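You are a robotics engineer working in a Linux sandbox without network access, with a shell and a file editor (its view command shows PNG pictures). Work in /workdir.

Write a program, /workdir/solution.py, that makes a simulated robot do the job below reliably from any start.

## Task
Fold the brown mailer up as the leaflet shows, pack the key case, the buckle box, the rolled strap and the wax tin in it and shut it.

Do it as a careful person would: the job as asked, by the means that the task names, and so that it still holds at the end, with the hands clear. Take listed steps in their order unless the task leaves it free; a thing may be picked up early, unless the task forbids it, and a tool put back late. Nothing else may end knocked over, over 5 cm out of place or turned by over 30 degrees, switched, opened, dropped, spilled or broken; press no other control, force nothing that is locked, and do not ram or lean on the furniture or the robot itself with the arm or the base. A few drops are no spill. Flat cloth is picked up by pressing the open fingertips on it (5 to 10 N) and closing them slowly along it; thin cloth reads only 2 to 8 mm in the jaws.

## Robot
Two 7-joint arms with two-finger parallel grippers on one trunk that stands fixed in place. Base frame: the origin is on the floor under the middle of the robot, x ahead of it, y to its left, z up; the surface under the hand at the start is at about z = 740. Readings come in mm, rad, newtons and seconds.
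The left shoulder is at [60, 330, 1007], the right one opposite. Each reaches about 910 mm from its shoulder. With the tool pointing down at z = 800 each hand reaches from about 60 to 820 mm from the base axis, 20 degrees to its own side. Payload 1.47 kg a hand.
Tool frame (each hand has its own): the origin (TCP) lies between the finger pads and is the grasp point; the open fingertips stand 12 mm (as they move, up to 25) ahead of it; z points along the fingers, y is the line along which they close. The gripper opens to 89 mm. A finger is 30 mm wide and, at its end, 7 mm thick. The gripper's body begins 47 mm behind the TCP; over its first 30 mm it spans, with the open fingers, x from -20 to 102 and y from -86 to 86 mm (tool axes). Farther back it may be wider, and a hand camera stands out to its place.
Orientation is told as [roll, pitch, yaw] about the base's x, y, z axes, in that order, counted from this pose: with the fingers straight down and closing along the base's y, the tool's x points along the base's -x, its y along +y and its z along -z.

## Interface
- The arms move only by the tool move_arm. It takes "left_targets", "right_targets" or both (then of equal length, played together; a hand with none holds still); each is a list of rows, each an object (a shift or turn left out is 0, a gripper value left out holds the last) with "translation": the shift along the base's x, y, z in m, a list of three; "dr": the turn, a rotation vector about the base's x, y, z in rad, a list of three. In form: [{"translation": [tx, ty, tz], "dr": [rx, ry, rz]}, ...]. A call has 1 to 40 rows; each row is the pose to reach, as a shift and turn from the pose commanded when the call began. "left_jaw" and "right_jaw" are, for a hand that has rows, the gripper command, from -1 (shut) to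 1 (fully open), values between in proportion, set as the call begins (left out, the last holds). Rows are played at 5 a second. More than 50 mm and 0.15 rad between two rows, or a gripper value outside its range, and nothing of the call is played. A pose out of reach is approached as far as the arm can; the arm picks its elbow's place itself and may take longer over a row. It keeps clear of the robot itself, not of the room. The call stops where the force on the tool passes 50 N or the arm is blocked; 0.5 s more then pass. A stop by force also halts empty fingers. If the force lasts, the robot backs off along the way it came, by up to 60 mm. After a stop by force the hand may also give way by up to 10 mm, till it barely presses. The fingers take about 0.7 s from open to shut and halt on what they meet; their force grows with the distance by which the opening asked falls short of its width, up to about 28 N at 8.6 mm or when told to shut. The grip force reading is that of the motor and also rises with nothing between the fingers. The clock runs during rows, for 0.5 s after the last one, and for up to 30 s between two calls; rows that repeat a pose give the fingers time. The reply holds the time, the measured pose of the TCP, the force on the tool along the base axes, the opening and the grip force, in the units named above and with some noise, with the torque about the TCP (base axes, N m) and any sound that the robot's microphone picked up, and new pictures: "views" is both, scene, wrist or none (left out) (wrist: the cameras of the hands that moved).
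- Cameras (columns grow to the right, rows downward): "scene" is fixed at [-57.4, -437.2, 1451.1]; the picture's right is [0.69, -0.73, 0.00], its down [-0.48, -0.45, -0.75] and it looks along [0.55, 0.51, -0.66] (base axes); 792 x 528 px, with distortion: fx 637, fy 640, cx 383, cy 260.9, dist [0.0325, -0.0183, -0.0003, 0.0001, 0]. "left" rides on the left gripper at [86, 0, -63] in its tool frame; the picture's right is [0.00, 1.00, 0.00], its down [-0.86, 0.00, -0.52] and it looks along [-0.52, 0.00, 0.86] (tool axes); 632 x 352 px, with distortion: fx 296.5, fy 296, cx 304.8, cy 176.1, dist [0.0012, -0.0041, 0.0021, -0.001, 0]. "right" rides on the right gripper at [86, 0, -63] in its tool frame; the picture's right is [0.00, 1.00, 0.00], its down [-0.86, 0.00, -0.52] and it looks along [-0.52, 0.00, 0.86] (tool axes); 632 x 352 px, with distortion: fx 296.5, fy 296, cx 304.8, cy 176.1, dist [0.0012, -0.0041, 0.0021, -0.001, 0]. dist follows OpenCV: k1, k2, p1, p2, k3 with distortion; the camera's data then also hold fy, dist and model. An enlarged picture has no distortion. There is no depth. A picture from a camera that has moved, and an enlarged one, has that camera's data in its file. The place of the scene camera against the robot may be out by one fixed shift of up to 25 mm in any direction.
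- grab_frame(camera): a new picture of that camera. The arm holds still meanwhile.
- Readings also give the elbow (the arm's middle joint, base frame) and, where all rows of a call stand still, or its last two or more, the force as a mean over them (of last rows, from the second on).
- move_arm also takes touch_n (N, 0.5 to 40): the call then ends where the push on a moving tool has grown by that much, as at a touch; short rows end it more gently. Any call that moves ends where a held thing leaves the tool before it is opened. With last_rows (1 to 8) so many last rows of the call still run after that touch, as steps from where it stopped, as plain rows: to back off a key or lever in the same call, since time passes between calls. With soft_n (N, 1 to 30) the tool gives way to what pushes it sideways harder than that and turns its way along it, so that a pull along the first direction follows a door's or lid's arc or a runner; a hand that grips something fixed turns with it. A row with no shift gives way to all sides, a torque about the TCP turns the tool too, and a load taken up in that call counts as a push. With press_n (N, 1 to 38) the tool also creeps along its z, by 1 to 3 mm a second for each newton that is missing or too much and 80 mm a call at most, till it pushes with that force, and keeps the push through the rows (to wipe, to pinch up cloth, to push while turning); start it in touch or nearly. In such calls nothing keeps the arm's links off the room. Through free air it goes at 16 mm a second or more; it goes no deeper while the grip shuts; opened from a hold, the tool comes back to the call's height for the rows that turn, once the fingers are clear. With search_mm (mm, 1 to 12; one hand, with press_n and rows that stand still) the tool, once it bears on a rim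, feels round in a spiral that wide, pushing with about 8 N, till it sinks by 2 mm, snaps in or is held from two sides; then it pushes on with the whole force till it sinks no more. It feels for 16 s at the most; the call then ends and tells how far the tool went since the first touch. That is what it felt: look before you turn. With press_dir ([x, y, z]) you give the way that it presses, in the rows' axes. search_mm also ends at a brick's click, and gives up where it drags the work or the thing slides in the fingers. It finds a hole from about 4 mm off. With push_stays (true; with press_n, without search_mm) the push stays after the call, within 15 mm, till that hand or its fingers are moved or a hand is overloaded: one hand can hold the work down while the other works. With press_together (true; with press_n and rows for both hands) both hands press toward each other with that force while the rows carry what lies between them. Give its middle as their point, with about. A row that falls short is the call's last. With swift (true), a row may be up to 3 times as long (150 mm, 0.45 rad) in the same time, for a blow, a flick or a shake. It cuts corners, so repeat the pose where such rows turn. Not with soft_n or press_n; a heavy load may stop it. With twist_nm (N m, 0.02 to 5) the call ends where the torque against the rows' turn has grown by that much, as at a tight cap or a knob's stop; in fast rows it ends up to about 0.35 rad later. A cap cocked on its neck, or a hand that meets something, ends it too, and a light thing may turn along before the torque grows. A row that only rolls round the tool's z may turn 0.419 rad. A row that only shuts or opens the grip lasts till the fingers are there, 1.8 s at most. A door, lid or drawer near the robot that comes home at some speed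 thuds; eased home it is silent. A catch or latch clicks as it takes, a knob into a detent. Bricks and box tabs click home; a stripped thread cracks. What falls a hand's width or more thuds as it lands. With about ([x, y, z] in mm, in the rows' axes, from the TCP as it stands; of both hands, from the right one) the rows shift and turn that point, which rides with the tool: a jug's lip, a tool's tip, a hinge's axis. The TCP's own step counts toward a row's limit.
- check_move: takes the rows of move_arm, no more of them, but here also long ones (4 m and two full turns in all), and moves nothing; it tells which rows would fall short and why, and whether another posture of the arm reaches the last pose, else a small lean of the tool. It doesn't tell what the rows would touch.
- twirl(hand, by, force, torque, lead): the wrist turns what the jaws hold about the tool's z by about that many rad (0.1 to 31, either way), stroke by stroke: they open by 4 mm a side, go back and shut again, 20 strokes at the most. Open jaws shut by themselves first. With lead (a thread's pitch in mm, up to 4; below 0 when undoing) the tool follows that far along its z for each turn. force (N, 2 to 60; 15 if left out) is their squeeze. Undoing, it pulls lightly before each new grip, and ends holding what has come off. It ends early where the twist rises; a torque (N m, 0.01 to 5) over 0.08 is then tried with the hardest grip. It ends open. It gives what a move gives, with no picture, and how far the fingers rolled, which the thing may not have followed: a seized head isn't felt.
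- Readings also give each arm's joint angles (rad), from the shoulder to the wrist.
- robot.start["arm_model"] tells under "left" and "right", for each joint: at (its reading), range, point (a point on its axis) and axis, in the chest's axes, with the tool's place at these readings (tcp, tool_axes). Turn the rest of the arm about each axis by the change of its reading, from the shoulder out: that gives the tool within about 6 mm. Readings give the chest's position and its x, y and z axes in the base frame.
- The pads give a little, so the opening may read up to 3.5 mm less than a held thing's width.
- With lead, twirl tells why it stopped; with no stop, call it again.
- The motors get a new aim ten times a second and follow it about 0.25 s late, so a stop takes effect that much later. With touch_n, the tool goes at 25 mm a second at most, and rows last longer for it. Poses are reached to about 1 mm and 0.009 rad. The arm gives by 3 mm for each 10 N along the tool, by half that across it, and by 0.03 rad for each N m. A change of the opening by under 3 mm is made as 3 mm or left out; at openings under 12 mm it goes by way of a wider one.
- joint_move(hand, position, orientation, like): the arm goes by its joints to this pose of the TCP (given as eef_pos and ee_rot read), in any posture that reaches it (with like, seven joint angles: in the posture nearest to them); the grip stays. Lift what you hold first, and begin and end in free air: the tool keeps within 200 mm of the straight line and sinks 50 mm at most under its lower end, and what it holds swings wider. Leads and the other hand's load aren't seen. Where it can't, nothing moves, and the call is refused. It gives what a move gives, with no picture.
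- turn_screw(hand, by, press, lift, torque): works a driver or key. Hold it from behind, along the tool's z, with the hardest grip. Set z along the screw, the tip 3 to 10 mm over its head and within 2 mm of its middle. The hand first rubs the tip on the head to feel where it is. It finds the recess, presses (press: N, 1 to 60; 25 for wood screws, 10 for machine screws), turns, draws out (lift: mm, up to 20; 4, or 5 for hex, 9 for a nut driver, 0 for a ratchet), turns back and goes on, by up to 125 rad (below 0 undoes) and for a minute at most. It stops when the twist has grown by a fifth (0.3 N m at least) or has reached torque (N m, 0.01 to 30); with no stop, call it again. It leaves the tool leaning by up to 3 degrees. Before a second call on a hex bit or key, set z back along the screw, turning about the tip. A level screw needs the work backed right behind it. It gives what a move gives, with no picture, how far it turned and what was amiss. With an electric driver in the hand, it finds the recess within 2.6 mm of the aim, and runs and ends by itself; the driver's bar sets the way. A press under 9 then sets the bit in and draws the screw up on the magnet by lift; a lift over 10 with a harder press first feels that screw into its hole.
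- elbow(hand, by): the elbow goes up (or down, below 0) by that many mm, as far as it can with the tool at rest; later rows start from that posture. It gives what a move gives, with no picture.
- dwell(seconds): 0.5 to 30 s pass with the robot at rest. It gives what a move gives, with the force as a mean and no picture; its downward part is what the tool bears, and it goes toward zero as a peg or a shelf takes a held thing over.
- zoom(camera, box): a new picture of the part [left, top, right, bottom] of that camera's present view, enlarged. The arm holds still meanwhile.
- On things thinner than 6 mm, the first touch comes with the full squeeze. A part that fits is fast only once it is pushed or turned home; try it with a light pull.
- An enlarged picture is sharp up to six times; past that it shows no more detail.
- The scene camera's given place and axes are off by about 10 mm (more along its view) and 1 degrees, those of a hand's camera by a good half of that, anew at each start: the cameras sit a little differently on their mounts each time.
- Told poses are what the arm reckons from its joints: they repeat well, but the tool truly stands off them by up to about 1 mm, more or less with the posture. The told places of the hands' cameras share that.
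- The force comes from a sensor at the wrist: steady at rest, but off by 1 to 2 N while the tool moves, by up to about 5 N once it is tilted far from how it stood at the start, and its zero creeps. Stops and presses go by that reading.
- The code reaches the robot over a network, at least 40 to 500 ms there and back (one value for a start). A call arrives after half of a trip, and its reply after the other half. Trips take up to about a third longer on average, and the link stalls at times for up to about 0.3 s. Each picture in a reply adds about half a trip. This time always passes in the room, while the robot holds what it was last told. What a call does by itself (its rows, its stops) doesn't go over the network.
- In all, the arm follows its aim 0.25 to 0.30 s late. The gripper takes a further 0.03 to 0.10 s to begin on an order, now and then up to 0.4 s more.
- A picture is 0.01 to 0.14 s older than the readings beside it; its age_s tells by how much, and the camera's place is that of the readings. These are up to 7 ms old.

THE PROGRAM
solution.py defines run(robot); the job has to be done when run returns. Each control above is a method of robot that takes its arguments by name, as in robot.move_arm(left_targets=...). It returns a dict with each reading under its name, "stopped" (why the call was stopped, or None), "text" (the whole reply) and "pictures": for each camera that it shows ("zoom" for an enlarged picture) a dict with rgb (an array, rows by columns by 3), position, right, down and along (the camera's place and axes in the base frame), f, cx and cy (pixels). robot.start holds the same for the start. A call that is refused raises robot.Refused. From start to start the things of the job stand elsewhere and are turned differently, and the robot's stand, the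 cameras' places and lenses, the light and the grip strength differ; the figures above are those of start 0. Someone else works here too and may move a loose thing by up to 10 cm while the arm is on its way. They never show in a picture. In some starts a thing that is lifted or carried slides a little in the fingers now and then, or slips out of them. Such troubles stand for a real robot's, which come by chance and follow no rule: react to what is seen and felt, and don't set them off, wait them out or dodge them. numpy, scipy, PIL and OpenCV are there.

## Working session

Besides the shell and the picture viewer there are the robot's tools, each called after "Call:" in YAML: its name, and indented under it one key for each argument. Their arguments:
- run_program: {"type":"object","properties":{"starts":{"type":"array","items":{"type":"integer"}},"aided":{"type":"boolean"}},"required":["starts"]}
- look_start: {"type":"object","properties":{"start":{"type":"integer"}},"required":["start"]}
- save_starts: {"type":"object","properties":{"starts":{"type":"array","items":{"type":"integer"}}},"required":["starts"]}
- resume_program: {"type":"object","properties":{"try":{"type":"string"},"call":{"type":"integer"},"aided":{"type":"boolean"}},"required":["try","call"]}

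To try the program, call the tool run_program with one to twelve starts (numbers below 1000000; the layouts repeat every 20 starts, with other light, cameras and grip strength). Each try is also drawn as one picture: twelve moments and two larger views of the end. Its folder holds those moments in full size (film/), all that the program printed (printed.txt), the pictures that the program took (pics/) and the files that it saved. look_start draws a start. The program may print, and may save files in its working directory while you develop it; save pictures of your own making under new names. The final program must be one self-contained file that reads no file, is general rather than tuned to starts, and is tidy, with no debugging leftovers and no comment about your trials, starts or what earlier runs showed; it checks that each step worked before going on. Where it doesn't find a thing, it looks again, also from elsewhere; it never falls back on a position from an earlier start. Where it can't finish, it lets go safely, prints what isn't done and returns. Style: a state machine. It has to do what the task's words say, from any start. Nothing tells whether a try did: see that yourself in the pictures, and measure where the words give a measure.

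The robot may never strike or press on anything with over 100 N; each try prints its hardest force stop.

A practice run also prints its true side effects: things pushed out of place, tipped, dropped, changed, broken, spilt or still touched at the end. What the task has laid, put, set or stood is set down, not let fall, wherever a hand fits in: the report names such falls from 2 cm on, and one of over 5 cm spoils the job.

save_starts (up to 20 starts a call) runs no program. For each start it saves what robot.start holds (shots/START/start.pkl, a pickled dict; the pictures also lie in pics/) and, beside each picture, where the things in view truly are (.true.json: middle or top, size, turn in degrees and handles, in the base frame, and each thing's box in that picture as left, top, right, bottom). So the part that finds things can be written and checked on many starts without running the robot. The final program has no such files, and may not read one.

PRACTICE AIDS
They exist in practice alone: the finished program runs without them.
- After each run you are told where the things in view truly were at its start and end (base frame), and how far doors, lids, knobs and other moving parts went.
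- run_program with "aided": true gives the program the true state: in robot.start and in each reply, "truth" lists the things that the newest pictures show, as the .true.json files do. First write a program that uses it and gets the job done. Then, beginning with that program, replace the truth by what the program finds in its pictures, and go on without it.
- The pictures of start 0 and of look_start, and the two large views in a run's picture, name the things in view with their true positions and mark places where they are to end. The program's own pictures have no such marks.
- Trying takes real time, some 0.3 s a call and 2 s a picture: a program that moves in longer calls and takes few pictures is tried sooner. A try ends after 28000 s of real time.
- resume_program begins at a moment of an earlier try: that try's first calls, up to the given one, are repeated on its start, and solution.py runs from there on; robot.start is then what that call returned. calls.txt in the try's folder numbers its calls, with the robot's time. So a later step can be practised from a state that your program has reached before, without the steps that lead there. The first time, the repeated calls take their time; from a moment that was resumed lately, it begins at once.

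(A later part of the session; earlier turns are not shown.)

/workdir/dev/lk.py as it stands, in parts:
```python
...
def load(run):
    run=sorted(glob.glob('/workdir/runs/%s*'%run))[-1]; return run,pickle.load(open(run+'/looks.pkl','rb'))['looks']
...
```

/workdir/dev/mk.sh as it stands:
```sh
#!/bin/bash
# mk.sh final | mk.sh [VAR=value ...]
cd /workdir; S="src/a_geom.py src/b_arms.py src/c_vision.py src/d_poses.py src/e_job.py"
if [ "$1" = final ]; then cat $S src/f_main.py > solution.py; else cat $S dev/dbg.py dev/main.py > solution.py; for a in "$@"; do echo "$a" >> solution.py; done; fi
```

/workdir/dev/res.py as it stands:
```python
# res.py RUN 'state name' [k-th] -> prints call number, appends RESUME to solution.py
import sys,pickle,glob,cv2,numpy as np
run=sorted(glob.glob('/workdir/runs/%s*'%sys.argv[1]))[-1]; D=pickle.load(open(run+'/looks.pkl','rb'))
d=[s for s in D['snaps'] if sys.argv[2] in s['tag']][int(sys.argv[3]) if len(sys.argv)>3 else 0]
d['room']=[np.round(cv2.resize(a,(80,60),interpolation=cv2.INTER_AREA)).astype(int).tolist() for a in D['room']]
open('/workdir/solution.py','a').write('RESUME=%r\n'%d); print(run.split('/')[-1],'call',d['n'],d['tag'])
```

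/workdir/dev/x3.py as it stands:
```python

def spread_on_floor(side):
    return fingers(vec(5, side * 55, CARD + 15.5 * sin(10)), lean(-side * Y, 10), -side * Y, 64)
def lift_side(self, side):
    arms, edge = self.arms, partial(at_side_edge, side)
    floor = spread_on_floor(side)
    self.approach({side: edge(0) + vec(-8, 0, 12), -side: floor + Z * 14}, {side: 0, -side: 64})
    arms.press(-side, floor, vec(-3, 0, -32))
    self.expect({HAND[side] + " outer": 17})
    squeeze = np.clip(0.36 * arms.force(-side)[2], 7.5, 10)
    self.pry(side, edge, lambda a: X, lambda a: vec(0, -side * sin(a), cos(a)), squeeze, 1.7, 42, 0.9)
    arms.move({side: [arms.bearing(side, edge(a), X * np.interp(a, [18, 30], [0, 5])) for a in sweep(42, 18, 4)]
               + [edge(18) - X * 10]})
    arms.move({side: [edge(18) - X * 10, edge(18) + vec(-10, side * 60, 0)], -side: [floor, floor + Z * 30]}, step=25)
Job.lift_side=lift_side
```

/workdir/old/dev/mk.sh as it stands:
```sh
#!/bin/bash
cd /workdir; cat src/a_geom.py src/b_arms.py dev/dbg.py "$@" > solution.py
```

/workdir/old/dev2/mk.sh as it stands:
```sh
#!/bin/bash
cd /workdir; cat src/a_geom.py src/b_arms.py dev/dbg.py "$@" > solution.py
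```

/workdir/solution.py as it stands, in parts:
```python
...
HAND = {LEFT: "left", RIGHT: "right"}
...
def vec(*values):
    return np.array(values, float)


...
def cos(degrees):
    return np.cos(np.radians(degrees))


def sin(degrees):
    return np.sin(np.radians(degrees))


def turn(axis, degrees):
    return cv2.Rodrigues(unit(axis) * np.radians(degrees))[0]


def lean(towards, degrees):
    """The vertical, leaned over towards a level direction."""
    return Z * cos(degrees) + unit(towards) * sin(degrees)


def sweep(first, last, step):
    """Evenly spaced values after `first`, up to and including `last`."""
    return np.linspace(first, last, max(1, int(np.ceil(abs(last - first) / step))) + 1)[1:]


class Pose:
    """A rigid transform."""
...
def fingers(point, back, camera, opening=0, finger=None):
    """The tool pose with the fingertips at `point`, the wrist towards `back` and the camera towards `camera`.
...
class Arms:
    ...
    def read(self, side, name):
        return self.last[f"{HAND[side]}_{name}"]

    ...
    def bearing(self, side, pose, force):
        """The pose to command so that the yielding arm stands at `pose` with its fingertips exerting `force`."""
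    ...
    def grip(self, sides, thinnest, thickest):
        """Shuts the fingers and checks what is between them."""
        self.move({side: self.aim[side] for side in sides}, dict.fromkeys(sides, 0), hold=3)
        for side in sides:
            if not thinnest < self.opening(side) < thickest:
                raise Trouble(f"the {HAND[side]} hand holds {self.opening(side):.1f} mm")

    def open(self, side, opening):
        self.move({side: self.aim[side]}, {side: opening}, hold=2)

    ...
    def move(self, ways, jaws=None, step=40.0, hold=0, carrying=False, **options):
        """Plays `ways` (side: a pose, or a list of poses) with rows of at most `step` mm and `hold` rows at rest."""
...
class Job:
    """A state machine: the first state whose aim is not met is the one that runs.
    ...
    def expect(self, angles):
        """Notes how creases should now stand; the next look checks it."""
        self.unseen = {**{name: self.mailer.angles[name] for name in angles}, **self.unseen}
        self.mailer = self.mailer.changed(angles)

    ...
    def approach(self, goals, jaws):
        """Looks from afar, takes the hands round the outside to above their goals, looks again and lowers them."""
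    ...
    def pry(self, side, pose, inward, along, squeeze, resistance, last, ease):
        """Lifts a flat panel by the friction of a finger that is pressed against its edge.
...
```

```bash
cd /workdir && python3 - <<'EOF'
s=open('dev/x3.py').read()
s=s.replace("    self.expect(","    arms.move({-side: Pose(arms.aim[-side].p, turn(Z, 1.2 * side) @ arms.aim[-side].R)})\n    self.expect(")
open('dev/x3.py','w').write(s)
EOF
dev/mk.sh GIVEUP=3 "STOP='roll the left side in'" && python3 dev/res.py 062_start61 'lift the left side' && cat dev/x3.py >> solution.py
cat > dev/t46.py <<'EOF'
import sys,pickle,glob,numpy as np
np.set_printoptions(precision=2,suppress=True,linewidth=200)
for run in sorted(glob.glob('/workdir/runs/%s*'%sys.argv[1])):
    for e in pickle.load(open(run+'/log.pkl','rb')):
        if e['tag'].startswith('lift') and e['what']=='move_arm':
            p,h=('left','right') if 'left' in e['tag'] else ('right','left')
            fp=np.array(e.get(p+'_mean force',e[p+'_force'])); 
            if e[h+'_force'][2]>10: print(e['n'],p,'pry %.1f'%np.hypot(*fp[:2]),'%.1f'%fp[2],'hold',np.array(e[h+'_force']),np.array(e[h+'_moment']),np.degrees(e[h+'_ee_rot'])[2].round(2),e['box']['centre'],e['box']['yaw'],e['ang'][p+' outer'])
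EOF
python3 dev/t46.py 064
```

```text
062_start61 call 187 lift the left side
202 left pry 0.5 -0.2 hold [-0.7 -0.6 16.6] [-0.18 -0.08  0.03] 108.12 [471.0, 210.0, 741.0] -72.0 0.0
203 left pry 0.4 0.0 hold [ 1.   0.1 21.4] [-0.19 -0.26 -0.2 ] 108.12 [471.0, 210.0, 741.0] -72.0 0.0
204 left pry 0.3 -0.0 hold [ 1.   0.1 21.3] [-0.19 -0.26 -0.2 ] 108.12 [471.0, 210.0, 741.0] -72.0 0.0
205 left pry 1.9 5.4 hold [ 1.   0.2 21.2] [-0.18 -0.28 -0.19] 108.12 [471.0, 210.0, 741.0] -72.0 0.0
206 left pry 6.3 -0.2 hold [ 1.   0.1 21.1] [-0.15 -0.28 -0.21] 108.12 [471.0, 210.0, 741.0] -72.0 0.2
207 left pry 6.6 -0.1 hold [ 1.4  0.5 21.1] [-0.16 -0.3  -0.35] 107.89 [471.0, 210.0, 741.0] -72.0 0.3
208 left pry 7.5 0.2 hold [ 1.8  0.6 20.6] [-0.14 -0.36 -0.21] 107.77 [471.0, 210.0, 741.0] -72.0 0.1
209 left pry 7.0 -0.5 hold [ 2.   0.6 20.7] [-0.13 -0.35 -0.23] 107.77 [471.0, 210.0, 741.0] -72.0 3.7
210 left pry 6.9 -0.7 hold [ 2.   0.9 20.6] [-0.13 -0.42 -0.31] 107.6 [471.0, 210.0, 741.0] -73.0 8.1
211 left pry 6.6 -1.2 hold [ 2.3  1.1 20.5] [-0.12 -0.46 -0.28] 107.72 [472.0, 210.0, 741.0] -73.0 13.8
212 left pry 5.7 -1.4 hold [ 2.8  1.1 20.2] [-0.09 -0.51 -0.23] 107.77 [472.0, 210.0, 741.0] -73.0 23.0
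213 left pry 6.0 -1.7 hold [ 3.   1.3 20.2] [-0.08 -0.51 -0.21] 107.77 [472.0, 210.0, 741.0] -73.0 34.2
214 left pry 6.5 -0.9 hold [ 3.   1.3 20.2] [-0.07 -0.54 -0.2 ] 107.89 [472.0, 211.0, 741.0] -73.0 43.2
216 left pry 0.3 0.0 hold [ 3.1  1.1 20.1] [-0.05 -0.54 -0.15] 107.89 [472.0, 211.0, 741.0] -73.0 18.1
233 right pry 0.6 -0.1 hold [ 1.4 -0.1 22. ] [ 0.26 -0.04  0.02] -73.11 [472.0, 210.0, 741.0] -73.0 0.1
234 right pry 0.6 -0.2 hold [ 1.6  1.7 31.9] [ 0.38 -0.07  0.19] -73.22 [472.0, 210.0, 741.0] -73.0 0.1
235 right pry 0.6 -0.2 hold [ 1.6  1.8 32.1] [ 0.37 -0.07  0.17] -73.22 [472.0, 210.0, 741.0] -73.0 0.1
236 right pry 0.4 1.6 hold [ 1.6  1.7 32.1] [ 0.38 -0.08  0.16] -73.22 [472.0, 210.0, 741.0] -73.0 0.1
237 right pry 9.5 1.7 hold [ 1.8  1.7 31.8] [ 0.38 -0.08  0.18] -73.22 [472.0, 210.0, 741.0] -73.0 0.1
238 right pry 9.8 0.9 hold [ 1.9  1.6 31.8] [ 0.39 -0.09  0.25] -72.99 [472.0, 210.0, 741.0] -73.0 0.1
239 right pry 8.7 -0.5 hold [ 2.   1.6 31.6] [ 0.38 -0.12  0.26] -72.99 [472.0, 210.0, 741.0] -73.0 3.3
240 right pry 9.8 -1.0 hold [ 2.3  1.5 31.4] [ 0.39 -0.16  0.38] -72.82 [472.0, 210.0, 741.0] -73.0 7.2
241 right pry 9.8 -0.6 hold [ 2.6  1.4 31.3] [ 0.4  -0.13  0.41] -72.71 [472.0, 210.0, 741.0] -73.0 12.6
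242 right pry 10.0 -0.3 hold [ 2.7  1.4 31.2] [ 0.4  -0.17  0.42] -72.71 [473.0, 210.0, 741.0] -73.0 21.7
243 right pry 8.6 -1.9 hold [ 3.2  0.5 30.8] [ 0.38 -0.23  0.4 ] -72.71 [473.0, 210.0, 741.0] -73.0 33.2
244 right pry 9.0 -2.2 hold [ 3.3  0.6 30.7] [ 0.38 -0.25  0.41] -72.71 [473.0, 210.0, 741.0] -73.0 41.9
246 right pry 0.6 -0.1 hold [ 3.1  0.8 30.9] [ 0.39 -0.26  0.32] -72.77 [473.0, 210.0, 741.0] -72.0 17.5
```

Call:
resume_program:
  try: "062_start61"
  call: 187
  aided: true

```text
start 61: the program ran to its end; ended at 615 s after 99 calls; force stops 0; side effects: none; picture: runs/065_start61/film.png
truly, at the start (base frame, mm): brown mailer middle [551.0, 246.0, 741.0], turned -128.0 degrees; key case middle [620.0, -257.0, 758.0], turned 160.0 degrees; brown mailer inside top [554.0, 243.0, 743.0], turned -128.0 degrees; buckle box middle [653.0, -171.0, 759.0], turned 160.0 degrees; rolled strap middle [562.0, -138.0, 759.0], turned 160.0 degrees; wax tin middle [525.0, -223.0, 758.0], turned 160.0 degrees; brown mailer right outer wall middle [467.0, 139.0, 741.0], turned to 0.0 degrees (shut 90.0, open 0.0); brown mailer right wall top middle [446.0, 112.0, 741.0], turned to 0.0 degrees (shut 90.0, open 0.0); brown mailer right front ear middle [397.0, 203.0, 741.0], turned to -0.0 degrees (shut 90.0, open 0.0); brown mailer right back ear middle [546.0, 86.0, 741.0], turned to 0.0 degrees (shut 90.0, open 0.0); brown mailer right inner wall middle [425.0, 85.0, 741.0], turned to 0.0 degrees (shut 90.0, open 0.0); brown mailer front wall middle [476.0, 304.0, 741.0], turned to 0.0 degrees (shut 90.0, open 0.0); brown mailer back wall middle [626.0, 187.0, 741.0], turned to -0.0 degrees (shut 90.0, open 0.0); spares board middle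 [597.0, -193.0, 744.0], turned 160.0 degrees; brown mailer right lid wing middle [630.0, 37.0, 741.0], turned to 0.0 degrees (shut 90.0, open 0.0); brown mailer lid middle [700.0, 129.0, 741.0], turned to 0.0 degrees (shut 90.0, open 0.0)
truly, at the end (base frame, mm): brown mailer middle [473.0, 211.0, 741.0], turned -74.0 degrees; key case middle [620.0, -257.0, 758.0], turned 160.0 degrees; brown mailer inside top [476.0, 213.0, 743.0], turned -74.0 degrees; buckle box middle [653.0, -171.0, 759.0], turned 160.0 degrees; rolled strap middle [562.0, -138.0, 759.0], turned 160.0 degrees; wax tin middle [525.0, -223.0, 758.0], turned 160.0 degrees; brown mailer right front ear middle [464.0, 100.0, 774.0], turned to 80.7 degrees (shut 90.0, open 0.0); brown mailer right back ear middle [548.0, 124.0, 780.0], turned to 79.6 degrees (shut 90.0, open 0.0); brown mailer front wall middle [408.0, 193.0, 773.0], turned to 84.8 degrees (shut 90.0, open 0.0); brown mailer right outer wall middle [509.0, 83.0, 751.0], turned to 17.4 degrees (shut 90.0, open 0.0); brown mailer back wall middle [545.0, 232.0, 771.0], turned to 69.7 degrees (shut 90.0, open 0.0); brown mailer right inner wall middle [528.0, 20.0, 773.0], turned to 0.9 degrees (shut 90.0, open 0.0); brown mailer right wall top middle [519.0, 51.0, 761.0], turned to 0.7 degrees (shut 90.0, open 0.0); brown mailer lid middle [572.0, 240.0, 860.0], turned to 3.8 degrees (shut 90.0, open 0.0); brown mailer right lid wing middle [604.0, 129.0, 862.0], turned to 0.0 degrees (shut 90.0, open 0.0); brown mailer left front ear middle [407.0, 301.0, 774.0], turned to 81.6 degrees (shut 90.0, open 0.0)
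truly, parts that move: brown mailer right outer wall turns from 90 (shut) to 0 (open) degrees: 0 at the start, 0 to 41.8 on the way, 17.4 at the end; brown mailer right wall top turns from 90 (shut) to 0 (open) degrees: 0 at the start, -0.6 to 2.8 on the way, 0.7 at the end; brown mailer right front ear turns from 90 (shut) to 0 (open) degrees: -0 at the start, -0 to 80.8 on the way, 80.7 at the end; brown mailer right back ear turns from 90 (shut) to 0 (open) degrees: 0 at the start, 0 to 79.8 on the way, 79.6 at the end; brown mailer right inner wall turns from 90 (shut) to 0 (open) degrees: 0 at the start, -0.3 to 1.6 on the way, 0.9 at the end; brown mailer front wall turns from 90 (shut) to 0 (open) degrees: 0 at the start, 0 to 85.2 on the way, 84.8 at the end; brown mailer back wall turns from 90 (shut) to 0 (open) degrees: -0 at the start, -0 to 69.9 on the way, 69.7 at the end; brown mailer right lid wing turns from 90 (shut) to 0 (open) degrees: 0 at the start, 0 to 0 on the way, 0 at the end
[214] lift the left side: the finger slipped off the edge
end roll the left side in call 286 t 614 shorts []
```

```bash
cd /workdir && python3 dev/t46.py 065
```

```text
202 left pry 0.3 0.1 hold [-0.5 -0.4 15.6] [-0.15 -0.11  0.03] 108.12 [471.0, 210.0, 741.0] -72.0 0.0
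203 left pry 0.3 0.0 hold [ 1.4  0.  21.2] [-0.14 -0.3   0.06] 108.12 [471.0, 210.0, 741.0] -72.0 0.0
204 left pry 0.2 0.1 hold [ 0.7  0.1 21.1] [-0.21 -0.18 -0.41] 108.69 [471.0, 210.0, 741.0] -72.0 0.0
205 left pry 0.4 0.1 hold [ 0.7 -0.1 21.1] [-0.19 -0.18 -0.37] 108.8 [471.0, 210.0, 741.0] -72.0 0.0
206 left pry 1.2 4.2 hold [ 0.6 -0.1 21.1] [-0.2  -0.2  -0.35] 108.92 [471.0, 210.0, 741.0] -72.0 0.0
207 left pry 5.7 1.6 hold [ 0.7 -0.1 21. ] [-0.19 -0.19 -0.33] 108.92 [471.0, 210.0, 741.0] -72.0 0.0
208 left pry 6.2 -0.1 hold [ 1.   0.2 21. ] [-0.18 -0.2  -0.38] 108.8 [471.0, 210.0, 741.0] -72.0 0.1
209 left pry 6.8 0.0 hold [ 1.1  0.3 20.9] [-0.17 -0.27 -0.4 ] 108.8 [471.0, 210.0, 741.0] -72.0 0.1
210 left pry 6.0 -0.6 hold [ 1.1  0.4 20.8] [-0.16 -0.3  -0.36] 108.92 [471.0, 210.0, 741.0] -72.0 3.6
211 left pry 7.1 -0.7 hold [ 1.6  0.5 20.7] [-0.15 -0.36 -0.33] 108.92 [471.0, 210.0, 741.0] -72.0 7.8
212 left pry 5.8 -1.1 hold [ 2.   0.8 20.6] [-0.13 -0.42 -0.3 ] 108.98 [472.0, 210.0, 741.0] -73.0 13.6
213 left pry 5.4 -1.7 hold [ 2.2  0.8 20.5] [-0.11 -0.45 -0.28] 109.09 [472.0, 210.0, 741.0] -73.0 22.6
214 left pry 0.2 -0.1 hold [ 2.4  0.9 20.4] [-0.12 -0.44 -0.2 ] 109.21 [472.0, 211.0, 741.0] -73.0 4.2
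239 left pry 0.4 0.0 hold [ 0.   0.1 15. ] [-0.04 -0.2   0.21] 106.91 [472.0, 211.0, 741.0] -73.0 4.3
240 left pry 0.2 -0.2 hold [ 1.1  0.5 21.3] [-0.1  -0.33 -0.01] 106.91 [472.0, 211.0, 741.0] -73.0 4.3
241 left pry 0.2 0.0 hold [ 1.6  1.  21.1] [-0.12 -0.34 -0.33] 107.72 [472.0, 211.0, 741.0] -73.0 4.3
242 left pry 0.2 -0.0 hold [ 1.7  0.9 21. ] [-0.11 -0.32 -0.3 ] 107.72 [472.0, 211.0, 741.0] -73.0 4.3
243 left pry 1.9 5.3 hold [ 1.8  1.1 21.1] [-0.12 -0.32 -0.28] 107.83 [472.0, 211.0, 741.0] -73.0 4.3
244 left pry 6.3 1.0 hold [ 1.7  0.9 21. ] [-0.11 -0.34 -0.26] 107.83 [472.0, 211.0, 741.0] -73.0 4.1
245 left pry 7.1 0.2 hold [ 2.1  0.9 20.8] [-0.11 -0.37 -0.26] 107.83 [472.0, 211.0, 741.0] -73.0 4.3
246 left pry 5.9 -0.5 hold [ 2.2  0.9 20.9] [-0.09 -0.37 -0.26] 107.83 [472.0, 211.0, 741.0] -73.0 7.6
247 left pry 6.4 -1.1 hold [ 2.5  1.1 20.6] [-0.08 -0.41 -0.28] 107.83 [472.0, 211.0, 741.0] -74.0 11.9
248 left pry 6.2 -1.6 hold [ 2.6  1.2 20.7] [-0.07 -0.45 -0.26] 107.83 [472.0, 211.0, 741.0] -74.0 17.8
249 left pry 5.5 -0.3 hold [ 2.7  1.3 20.5] [-0.06 -0.48 -0.23] 107.89 [472.0, 211.0, 741.0] -74.0 25.7
250 left pry 5.1 -0.9 hold [ 3.   1.3 20.3] [-0.02 -0.52 -0.19] 108.0 [472.0, 212.0, 741.0] -75.0 37.5
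251 left pry 5.5 -1.4 hold [ 3.1  1.5 20.2] [-0.04 -0.54 -0.19] 108.0 [472.0, 212.0, 741.0] -75.0 46.8
253 left pry 0.1 -0.4 hold [ 3.3  1.6 20.1] [-0.03 -0.55 -0.12] 108.12 [472.0, 212.0, 741.0] -75.0 20.5
270 right pry 0.7 0.0 hold [ 1.3  0.9 24.1] [ 0.24 -0.08 -0.03] -75.11 [472.0, 212.0, 741.0] -75.0 0.2
271 right pry 0.6 -0.1 hold [ 2.2  0.6 31.3] [ 0.37 -0.15 -0.01] -75.11 [472.0, 212.0, 741.0] -75.0 0.2
272 right pry 0.5 -0.1 hold [ 3.2  0.2 30. ] [ 0.31 -0.15  0.42] -75.23 [472.0, 212.0, 741.0] -75.0 0.2
273 right pry 0.5 -0.1 hold [ 3.2  0.1 30.1] [ 0.33 -0.13  0.4 ] -75.34 [472.0, 212.0, 741.0] -75.0 0.2
274 right pry 0.2 1.6 hold [ 3.2  0.1 30.1] [ 0.34 -0.13  0.38] -75.34 [472.0, 212.0, 741.0] -75.0 0.2
275 right pry 9.1 0.2 hold [ 3.3  0.  30.9] [ 0.36 -0.1   0.43] -75.4 [472.0, 212.0, 741.0] -75.0 0.1
276 right pry 10.7 0.3 hold [ 3.3  0.  30.8] [ 0.36 -0.15  0.45] -75.29 [472.0, 212.0, 741.0] -75.0 0.1
277 right pry 9.9 -0.8 hold [ 3.4  0.  30.8] [ 0.39 -0.16  0.46] -75.29 [472.0, 212.0, 741.0] -75.0 3.1
278 right pry 10.2 -1.3 hold [ 3.6  0.2 30.7] [ 0.41 -0.22  0.44] -75.4 [472.0, 212.0, 741.0] -74.0 7.5
279 right pry 9.0 -0.8 hold [ 3.7  0.4 30.6] [ 0.4  -0.22  0.43] -75.4 [472.0, 212.0, 741.0] -74.0 12.5
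280 right pry 9.3 -1.1 hold [ 4.1  0.5 30.3] [ 0.43 -0.27  0.4 ] -75.52 [473.0, 212.0, 741.0] -74.0 21.7
281 right pry 9.7 -0.6 hold [ 4.2  0.7 30.1] [ 0.41 -0.29  0.38] -75.52 [473.0, 212.0, 741.0] -74.0 32.7
282 right pry 7.8 -1.3 hold [ 4.2  0.8 30.2] [ 0.42 -0.31  0.36] -75.52 [473.0, 212.0, 741.0] -74.0 41.6
284 right pry 0.8 -0.1 hold [ 4.2  0.9 30.2] [ 0.42 -0.3   0.31] -75.57 [473.0, 212.0, 741.0] -74.0 17.4
```

```bash
cd /workdir && cat > dev/x3.py <<'EOF'

def pinching_front(side):
    return fingers(vec(-64, side * 55, 20), lean(-side * Y, 10), -side * Y)
def lift_side(self, side):
    arms, edge, wall = self.arms, partial(at_side_edge, side), pinching_front(side)
    self.approach({side: edge(0) + vec(-8, 0, 12), -side: wall + vec(-3, 0, 60)}, {side: 0, -side: 34})
    arms.move({-side: [wall + vec(-3, 0, 20), wall]}, step=15, hold=1)
    arms.grip([-side], 1.5, 5)
    arms.move({-side: arms.bearing(-side, Pose(wall.p, turn(Z, 0.6 * side) @ wall.R), vec(-3, 0, -20))}, step=5, hold=1)
    self.expect({HAND[side] + " outer": 17})
    self.pry(side, edge, lambda a: X, lambda a: vec(0, -side * sin(a), cos(a)), 8.5, 1.7, 42, 0.9)
    arms.move({side: [arms.bearing(side, edge(a), X * np.interp(a, [18, 30], [0, 5])) for a in sweep(42, 18, 4)]
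               + [edge(18) - X * 10]})
    arms.move({side: [edge(18) - X * 10, edge(18) + vec(-10, side * 60, 0)], -side: [wall]}, step=25, hold=1)
    arms.open(-side, 24)
    arms.move({-side: wall + Z * 70})
Job.lift_side=lift_side
EOF
dev/mk.sh GIVEUP=3 "STOP='roll the left side in'" && python3 dev/res.py 062_start61 'lift the left side' && cat dev/x3.py >> solution.py
```

```text
062_start61 call 187 lift the left side
```

Call:
resume_program:
  try: "062_start61"
  call: 187
  aided: true

```text
start 61: the program ran to its end; ended at 560 s after 68 calls; force stops 0; side effects: none; picture: runs/066_start61/film.png
truly, at the start (base frame, mm): brown mailer middle [551.0, 246.0, 741.0], turned -128.0 degrees; key case middle [620.0, -257.0, 758.0], turned 160.0 degrees; brown mailer inside top [554.0, 243.0, 743.0], turned -128.0 degrees; buckle box middle [653.0, -171.0, 759.0], turned 160.0 degrees; rolled strap middle [562.0, -138.0, 759.0], turned 160.0 degrees; wax tin middle [525.0, -223.0, 758.0], turned 160.0 degrees; brown mailer right outer wall middle [467.0, 139.0, 741.0], turned to 0.0 degrees (shut 90.0, open 0.0); brown mailer right wall top middle [446.0, 112.0, 741.0], turned to 0.0 degrees (shut 90.0, open 0.0); brown mailer right front ear middle [397.0, 203.0, 741.0], turned to -0.0 degrees (shut 90.0, open 0.0); brown mailer right back ear middle [546.0, 86.0, 741.0], turned to 0.0 degrees (shut 90.0, open 0.0); brown mailer right inner wall middle [425.0, 85.0, 741.0], turned to 0.0 degrees (shut 90.0, open 0.0); brown mailer front wall middle [476.0, 304.0, 741.0], turned to 0.0 degrees (shut 90.0, open 0.0); brown mailer back wall middle [626.0, 187.0, 741.0], turned to -0.0 degrees (shut 90.0, open 0.0); spares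 board middle [597.0, -193.0, 744.0], turned 160.0 degrees; brown mailer right lid wing middle [630.0, 37.0, 741.0], turned to 0.0 degrees (shut 90.0, open 0.0); brown mailer lid middle [700.0, 129.0, 741.0], turned to 0.0 degrees (shut 90.0, open 0.0)
truly, at the end (base frame, mm): brown mailer middle [471.0, 210.0, 741.0], turned -72.0 degrees; key case middle [620.0, -257.0, 758.0], turned 160.0 degrees; brown mailer inside top [475.0, 211.0, 743.0], turned -72.0 degrees; buckle box middle [653.0, -171.0, 759.0], turned 160.0 degrees; rolled strap middle [562.0, -138.0, 759.0], turned 160.0 degrees; wax tin middle [525.0, -223.0, 758.0], turned 160.0 degrees; brown mailer front wall middle [409.0, 189.0, 773.0], turned to 88.9 degrees (shut 90.0, open 0.0); brown mailer right front ear middle [469.0, 99.0, 772.0], turned to 80.8 degrees (shut 90.0, open 0.0); brown mailer right inner wall middle [534.0, 19.0, 768.0], turned to 0.6 degrees (shut 90.0, open 0.0); brown mailer right wall top middle [523.0, 50.0, 759.0], turned to 0.3 degrees (shut 90.0, open 0.0); brown mailer right back ear middle [550.0, 125.0, 780.0], turned to 79.6 degrees (shut 90.0, open 0.0); brown mailer right outer wall middle [513.0, 82.0, 750.0], turned to 14.9 degrees (shut 90.0, open 0.0); brown mailer back wall middle [542.0, 233.0, 771.0], turned to 69.0 degrees (shut 90.0, open 0.0); brown mailer lid middle [571.0, 243.0, 860.0], turned to 3.7 degrees (shut 90.0, open 0.0); brown mailer left front ear middle [404.0, 297.0, 772.0], turned to 81.5 degrees (shut 90.0, open 0.0); brown mailer right lid wing middle [607.0, 133.0, 861.0], turned to 0.0 degrees (shut 90.0, open 0.0)
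truly, parts that move: brown mailer right outer wall turns from 90 (shut) to 0 (open) degrees: 0 at the start, 0 to 38.6 on the way, 14.9 at the end; brown mailer right wall top turns from 90 (shut) to 0 (open) degrees: 0 at the start, -0.6 to 6.5 on the way, 0.3 at the end; brown mailer right front ear turns from 90 (shut) to 0 (open) degrees: -0 at the start, -0 to 85.2 on the way, 80.8 at the end; brown mailer right back ear turns from 90 (shut) to 0 (open) degrees: 0 at the start, 0 to 79.8 on the way, 79.6 at the end; brown mailer right inner wall turns from 90 (shut) to 0 (open) degrees: 0 at the start, -0.1 to 5.1 on the way, 0.6 at the end; brown mailer front wall turns from 90 (shut) to 0 (open) degrees: 0 at the start, 0 to 90 on the way, 88.9 at the end; brown mailer back wall turns from 90 (shut) to 0 (open) degrees: -0 at the start, -0 to 69.9 on the way, 69 at the end; brown mailer right lid wing turns from 90 (shut) to 0 (open) degrees: 0 at the start, 0 to 0 on the way, 0 at the end
end roll the left side in call 255 t 559 shorts []
```

```bash
cd /workdir && python3 dev/t46.py 066; cut -c1-200 runs/066_start61/trace.txt
```

```text
203 left pry 0.4 0.1 hold [ 1.6 -1.1 19.6] [ 0.4  -0.04 -0.13] 108.29 [470.0, 210.0, 742.0] -72.0 0.0
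204 left pry 0.4 -0.1 hold [ 1.  -1.5 20.8] [-0.03 -0.14 -0.27] 108.29 [470.0, 210.0, 742.0] -72.0 0.0
205 left pry 0.8 2.3 hold [ 1.  -1.4 20.7] [-0.06 -0.15 -0.27] 108.4 [470.0, 210.0, 742.0] -72.0 0.0
206 left pry 5.6 -0.4 hold [ 1.6  1.4 19. ] [-0.02 -0.2  -0.32] 108.12 [470.0, 209.0, 742.0] -72.0 0.2
207 left pry 6.5 -0.6 hold [ 1.4  1.5 19.7] [-0.28 -0.25 -0.66] 107.72 [470.0, 208.0, 742.0] -73.0 1.0
208 left pry 7.1 -0.1 hold [ 1.5  1.8 19.1] [-0.11 -0.24 -0.72] 107.6 [470.0, 208.0, 742.0] -73.0 0.9
209 left pry 7.5 -0.4 hold [ 2.1  2.2 18.8] [-0.07 -0.23 -0.72] 107.49 [470.0, 208.0, 742.0] -73.0 1.4
210 left pry 7.3 -0.5 hold [ 2.9  3.1 18.2] [ 0.01 -0.28 -0.79] 107.43 [471.0, 208.0, 742.0] -74.0 1.7
211 left pry 7.7 -0.7 hold [ 2.7  2.7 18.3] [ 0.1  -0.27 -0.8 ] 107.43 [471.0, 208.0, 742.0] -74.0 5.1
212 left pry 7.9 -1.2 hold [ 3.   3.4 18. ] [ 0.06 -0.31 -0.81] 107.31 [471.0, 208.0, 741.0] -74.0 9.4
213 left pry 8.2 -1.9 hold [ 3.6  3.  18.4] [-0.16 -0.36 -0.87] 107.31 [471.0, 208.0, 741.0] -74.0 14.4
214 left pry 7.2 -2.1 hold [ 3.4  2.6 18. ] [ 0.1  -0.39 -0.84] 107.31 [471.0, 208.0, 741.0] -74.0 22.4
215 left pry 8.1 -0.9 hold [ 3.6  2.6 17.8] [ 0.16 -0.36 -0.82] 107.31 [471.0, 208.0, 741.0] -74.0 32.9
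216 left pry 6.8 -1.2 hold [ 3.8  2.8 18. ] [ 0.05 -0.34 -0.84] 107.31 [471.0, 208.0, 741.0] -74.0 41.7
218 left pry 0.2 -0.1 hold [ 1.6  0.2 19.4] [ 0.09 -0.18 -0.55] 107.77 [470.0, 209.0, 742.0] -73.0 17.1
237 right pry 0.6 -0.2 hold [ 1.9  0.6 18.8] [-0.3  -0.24  0.15] -72.14 [471.0, 210.0, 742.0] -72.0 0.2
238 right pry 0.6 -0.2 hold [ 1.9  0.6 18.9] [-0.28 -0.24  0.14] -72.19 [471.0, 210.0, 742.0] -72.0 0.2
239 right pry 1.4 2.4 hold [ 1.7  0.6 19.1] [-0.08 -0.2   0.17] -72.19 [471.0, 210.0, 742.0] -72.0 0.2
240 right pry 6.4 0.3 hold [ 1.7  0.  19.2] [ 0.09 -0.1   0.4 ] -71.68 [470.0, 210.0, 742.0] -71.0 0.1
241 right pry 7.0 -0.3 hold [ 2.4 -0.1 18.9] [ 0.12 -0.09  0.56] -71.39 [470.0, 211.0, 742.0] -71.0 0.4
242 right pry 7.7 -0.6 hold [ 3.   0.4 18.3] [-0.22 -0.26  0.61] -71.22 [470.0, 211.0, 742.0] -70.0 1.2
243 right pry 7.9 -0.5 hold [ 3.   0.3 18.2] [-0.25 -0.28  0.66] -71.1 [470.0, 211.0, 742.0] -70.0 1.4
244 right pry 8.1 -0.3 hold [ 3.6  0.3 18.1] [-0.11 -0.25  0.73] -70.99 [470.0, 212.0, 742.0] -70.0 1.5
245 right pry 7.9 -0.5 hold [ 3.7  0.3 17.9] [-0.05 -0.24  0.76] -70.93 [470.0, 212.0, 742.0] -70.0 5.2
246 right pry 7.6 -1.2 hold [ 3.5  0.5 18.3] [-0.15 -0.26  0.79] -70.93 [470.0, 212.0, 741.0] -70.0 8.9
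247 right pry 8.5 -0.3 hold [ 4.5  0.  16.8] [-0.19 -0.3   0.81] -70.93 [470.0, 212.0, 741.0] -70.0 13.5
248 right pry 8.9 -0.2 hold [ 4.3  0.1 18. ] [ 0.38 -0.2   0.86] -70.87 [470.0, 212.0, 741.0] -70.0 21.7
249 right pry 7.5 -1.7 hold [ 4.7  0.1 16.3] [-0.1  -0.41  0.83] -70.93 [470.0, 212.0, 741.0] -70.0 30.0
250 right pry 8.9 -2.2 hold [ 4.9  0.3 16.8] [ 0.13 -0.26  0.86] -70.76 [470.0, 212.0, 741.0] -69.0 38.3
252 right pry 0.5 -0.3 hold [ 2.1  0.1 16.8] [-0.24 -0.23  0.37] -71.68 [469.0, 210.0, 742.0] -71.0 14.9
187 t433 L[0 0 0]w0 R[-0 -0 0]w0 (471,210,-0) 18/0 LFE=82 LBE=81 front=85 back=70 RBE=80 lid=4
== lift the left side at call 187 t433
188 t436 L[0 0 -0]w0 R[0 -0 0]w0 (471,210,-0) 18/0 RFE=81
   look [470.8 209.3  18.1] misfit 0.005 0.5s err [-0.2 -0.7  0.1] 
197 t450 L[0 0 -0]w0 R[-0 -0 -0]w34 (471,210,-0) 18/0 
   look [470.2 209.4  18.2] misfit 0.004 0.4s err [-0.8 -0.6  0.2] 
202 t457 L[0 0 0]w0 R[-0 0 0]w3 (471,210,0) 18/0 front=90
203 t459 L[0 0 0]w0 R[1 -2 20]w3 (470,210,0) 18/0 
204 t460 L[0 0 -0]w0 R[1 -1 20]w3 (470,210,0) 18/0 
205 t463 L[-0 1 2]w0 R[1 -1 20]w3 (470,210,0) 18/0 
206 t465 L[-6 0 -0]w0 R[2 0 19]w3 (470,209,0) 18/0 
207 t466 L[-6 -0 -1]w0 R[2 1 19]w3 (470,208,0) 17/0 
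208 t468 L[-7 -0 -0]w0 R[2 1 19]w3 (470,208,0) 17/0 
209 t470 L[-7 -0 -0]w0 R[2 1 19]w3 (470,208,0) 17/0 
210 t471 L[-7 -0 -0]w0 R[4 2 18]w3 (471,208,0) 16/0 
211 t473 L[-8 -1 -1]w0 R[4 2 18]w3 (471,208,0) 16/0 LO=5
212 t475 L[-8 -1 -1]w0 R[4 2 18]w3 (471,208,-0) 16/0 LO=9
213 t477 L[-8 -0 -2]w0 R[4 2 18]w3 (471,208,-0) 16/0 LO=14 LT=2
214 t480 L[-7 0 -2]w0 R[4 1 18]w3 (471,208,-0) 16/0 LO=22
215 t482 L[-8 0 -1]w0 R[4 1 18]w3 (471,208,-0) 16/0 LFE=84 LO=33
216 t485 L[-7 0 -1]w0 R[4 1 18]w3 (471,208,-0) 16/0 LO=42
218 t490 L[-0 0 -0]w0 R[2 -0 19]w3 (470,209,0) 17/0 LFE=82 LO=17 LT=0 LI=1
219 t492 L[-0 0 -0]w0 R[-0 -0 -0]w3 (471,210,0) 18/0 
220 t494 L[-0 0 -0]w0 R[-0 -0 -0]w24 (471,210,-0) 18/0 
== lift the right side at call 221 t495
   look [471.  209.9  18.2] misfit 0.005 0.4s err [-0.  -0.1  0.2] {'LFE': (86, 82)}
231 t515 L[-0 0 0]w34 R[-0 0 -0]w0 (471,210,-0) 18/0 
   look [471.2 209.8  18.1] misfit 0.003 0.6s err [ 0.2 -0.2  0.1] {'LFE': (86, 82)}
236 t522 L[-0 0 0]w3 R[-1 0 -0]w0 (471,210,0) 18/0 
237 t523 L[2 -0 19]w3 R[-1 0 -0]w0 (471,210,0) 18/0 
239 t527 L[2 -0 19]w3 R[-1 -0 2]w0 (471,210,0) 18/0 
240 t529 L[1 -0 19]w3 R[-6 0 0]w0 (470,210,0) 19/0 
241 t531 L[2 -1 19]w3 R[-7 0 -0]w0 (470,211,0) 19/0 
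242 t532 L[3 -1 18]w3 R[-8 1 -1]w0 (470,211,0) 20/0 
243 t534 L[3 -1 19]w3 R[-8 1 -0]w0 (470,211,0) 20/0 
244 t536 L[4 -1 18]w3 R[-8 1 -0]w0 (470,212,0) 20/0 
245 t538 L[4 -1 18]w3 R[-8 1 -0]w0 (470,212,0) 20/0 RO=5
246 t540 L[4 -1 18]w3 R[-7 1 -1]w0 (470,212,-0) 20/0 RO=9
247 t542 L[4 -1 17]w3 R[-8 2 -0]w0 (470,212,-0) 20/0 RI=2 RT=4 RO=14
248 t544 L[4 -1 17]w3 R[-9 1 -0]w0 (470,212,-0) 20/0 RO=22
249 t547 L[4 -1 17]w3 R[-7 -0 -2]w0 (470,212,-0) 20/0 RI=5 RT=6 RO=30 RFE=83
250 t549 L[5 -2 16]w3 R[-9 0 -2]w0 (470,212,-0) 21/0 RO=38 RFE=85
251 t553 L[5 -2 16]w3 R[-9 0 -2]w0 (470,212,-0) 21/0 
252 t555 L[2 -1 17]w3 R[-0 -0 -0]w0 (469,210,0) 19/0 RI=1 RT=0 RO=15 RFE=81
253 t557 L[-0 0 -0]w3 R[-1 -0 -0]w0 (471,210,2) 18/1 
254 t558 L[-0 0 -0]w24 R[-1 -0 -0]w0 (471,210,-0) 18/0 
== roll the left side in at call 255 t559
```

```bash
cd /workdir && python3 - <<'EOF'
import pickle
for e in pickle.load(open('runs/066_start61/log.pkl','rb')):
    if 202<=e['n']<=218: print(e['n'],e['right_gripper_width'],e['right_finger_force'],e['right_moment'][2],end=' | ')
    if 236<=e['n']<=252: print(e['n'],e['left_gripper_width'],e['left_finger_force'],e['left_moment'][2],end=' | ')
import glob
print()
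for r in sorted(glob.glob('runs/062*')):
    L=pickle.load(open(r+'/log.pkl','rb'))
    print(r[-2:],max(e['right_finger_force'] for e in L if e['tag'].startswith('place it for the')), [e['ang']['front'] for e in L if e['tag'].startswith('lift the left')][:1])
EOF
python3 - <<'EOF'
s=open('/workdir/dev/x3.py').read()
s=s.replace("fingers(vec(-64, side * 55, 20), lean(-side * Y, 10), -side * Y)","fingers(vec(-65.6, side * 62, 20), turn(Y, -5) @ lean(-side * Y, 10), -side * Y)").replace("8.5, 1.7","8, 1.7").replace("[wall + vec(-3, 0, 20), wall]","[wall + vec(-2, 0, 20), wall]").replace("vec(-3, 0, 60)","vec(-5, 0, 60)")
open('/workdir/dev/x3.py','w').write(s)
EOF
cd /workdir; dev/mk.sh GIVEUP=3 "STOP='roll the left side in'" && python3 dev/res.py 062_start61 'lift the left side' && cat dev/x3.py >> solution.py
```

```text
202 2.7 24.5 -0.04 | 203 3.0 25.1 -0.13 | 204 3.0 24.8 -0.27 | 205 3.0 24.7 -0.27 | 206 3.0 25.6 -0.32 | 207 3.0 25.3 -0.66 | 208 3.0 25.4 -0.72 | 209 3.4 24.8 -0.72 | 210 3.4 25.3 -0.79 | 211 3.4 24.9 -0.8 | 212 3.4 25.1 -0.81 | 213 3.4 25.6 -0.87 | 214 3.4 25.0 -0.84 | 215 3.4 25.1 -0.82 | 216 3.4 25.1 -0.84 | 217 3.4 25.2 -0.83 | 218 3.0 24.7 -0.55 | 236 2.7 24.5 0.01 | 237 3.0 25.3 0.15 | 238 3.0 24.8 0.14 | 239 3.0 24.7 0.17 | 240 3.0 25.2 0.4 | 241 3.0 24.9 0.56 | 242 3.0 24.8 0.61 | 243 3.0 25.2 0.66 | 244 3.4 25.5 0.73 | 245 3.4 25.0 0.76 | 246 3.4 25.2 0.79 | 247 3.4 25.0 0.81 | 248 3.4 25.0 0.86 | 249 3.4 25.5 0.83 | 250 3.4 25.6 0.86 | 251 3.4 24.9 0.86 | 252 3.0 25.5 0.37 | 
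60 23.2 [84.4]
61 25.1 [85.2]
64 25.0 [85.2]
67 25.5 [85.5]
68 25.6 [85.4]
69 25.1 [86.3]
72 25.1 [85.7]
73 21.3 [85.1]
74 25.5 [84.7]
75 25.1 [86.7]
76 25.0 [84.1]
77 24.9 [84.4]
062_start61 call 187 lift the left side
```

Call:
resume_program:
  try: "062_start61"
  call: 187
  aided: true

```text
start 61: the program ran to its end; ended at 559 s after 67 calls; force stops 0; side effects: none; picture: runs/067_start61/film.png
truly, at the start (base frame, mm): brown mailer middle [551.0, 246.0, 741.0], turned -128.0 degrees; key case middle [620.0, -257.0, 758.0], turned 160.0 degrees; brown mailer inside top [554.0, 243.0, 743.0], turned -128.0 degrees; buckle box middle [653.0, -171.0, 759.0], turned 160.0 degrees; rolled strap middle [562.0, -138.0, 759.0], turned 160.0 degrees; wax tin middle [525.0, -223.0, 758.0], turned 160.0 degrees; brown mailer right outer wall middle [467.0, 139.0, 741.0], turned to 0.0 degrees (shut 90.0, open 0.0); brown mailer right wall top middle [446.0, 112.0, 741.0], turned to 0.0 degrees (shut 90.0, open 0.0); brown mailer right front ear middle [397.0, 203.0, 741.0], turned to -0.0 degrees (shut 90.0, open 0.0); brown mailer right back ear middle [546.0, 86.0, 741.0], turned to 0.0 degrees (shut 90.0, open 0.0); brown mailer right inner wall middle [425.0, 85.0, 741.0], turned to 0.0 degrees (shut 90.0, open 0.0); brown mailer front wall middle [476.0, 304.0, 741.0], turned to 0.0 degrees (shut 90.0, open 0.0); brown mailer back wall middle [626.0, 187.0, 741.0], turned to -0.0 degrees (shut 90.0, open 0.0); spares board middle [597.0, -193.0, 744.0], turned 160.0 degrees; brown mailer right lid wing middle [630.0, 37.0, 741.0], turned to 0.0 degrees (shut 90.0, open 0.0); brown mailer lid middle [700.0, 129.0, 741.0],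 turned to 0.0 degrees (shut 90.0, open 0.0)
truly, at the end (base frame, mm): brown mailer middle [470.0, 209.0, 741.0], turned -72.0 degrees; key case middle [620.0, -257.0, 758.0], turned 160.0 degrees; brown mailer inside top [474.0, 211.0, 743.0], turned -72.0 degrees; buckle box middle [653.0, -171.0, 759.0], turned 160.0 degrees; rolled strap middle [562.0, -138.0, 759.0], turned 160.0 degrees; wax tin middle [525.0, -223.0, 758.0], turned 160.0 degrees; brown mailer right front ear middle [465.0, 98.0, 775.0], turned to 80.7 degrees (shut 90.0, open 0.0); brown mailer front wall middle [406.0, 189.0, 773.0], turned to 83.2 degrees (shut 90.0, open 0.0); brown mailer right inner wall middle [532.0, 19.0, 770.0], turned to 0.6 degrees (shut 90.0, open 0.0); brown mailer right wall top middle [522.0, 50.0, 760.0], turned to 0.5 degrees (shut 90.0, open 0.0); brown mailer right outer wall middle [512.0, 82.0, 750.0], turned to 15.8 degrees (shut 90.0, open 0.0); brown mailer right back ear middle [549.0, 124.0, 780.0], turned to 79.6 degrees (shut 90.0, open 0.0); brown mailer back wall middle [542.0, 233.0, 771.0], turned to 68.7 degrees (shut 90.0, open 0.0); brown mailer left front ear middle [401.0, 296.0, 775.0], turned to 81.4 degrees (shut 90.0, open 0.0); brown mailer lid middle [571.0, 242.0, 860.0], turned to 3.6 degrees (shut 90.0, open 0.0); brown mailer right lid wing middle [607.0, 132.0, 861.0], turned to 0.0 degrees (shut 90.0, open 0.0)
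truly, parts that move: brown mailer right outer wall turns from 90 (shut) to 0 (open) degrees: 0 at the start, 0 to 40.4 on the way, 15.8 at the end; brown mailer right wall top turns from 90 (shut) to 0 (open) degrees: 0 at the start, -0.6 to 4.1 on the way, 0.5 at the end; brown mailer right front ear turns from 90 (shut) to 0 (open) degrees: -0 at the start, -0 to 80.8 on the way, 80.7 at the end; brown mailer right back ear turns from 90 (shut) to 0 (open) degrees: 0 at the start, 0 to 79.8 on the way, 79.6 at the end; brown mailer right inner wall turns from 90 (shut) to 0 (open) degrees: 0 at the start, 0 to 3 on the way, 0.6 at the end; brown mailer front wall turns from 90 (shut) to 0 (open) degrees: 0 at the start, 0 to 85.2 on the way, 83.2 at the end; brown mailer back wall turns from 90 (shut) to 0 (open) degrees: -0 at the start, -0 to 69.9 on the way, 68.7 at the end; brown mailer right lid wing turns from 90 (shut) to 0 (open) degrees: 0 at the start, 0 to 0 on the way, 0 at the end
end roll the left side in call 254 t 559 shorts []
```

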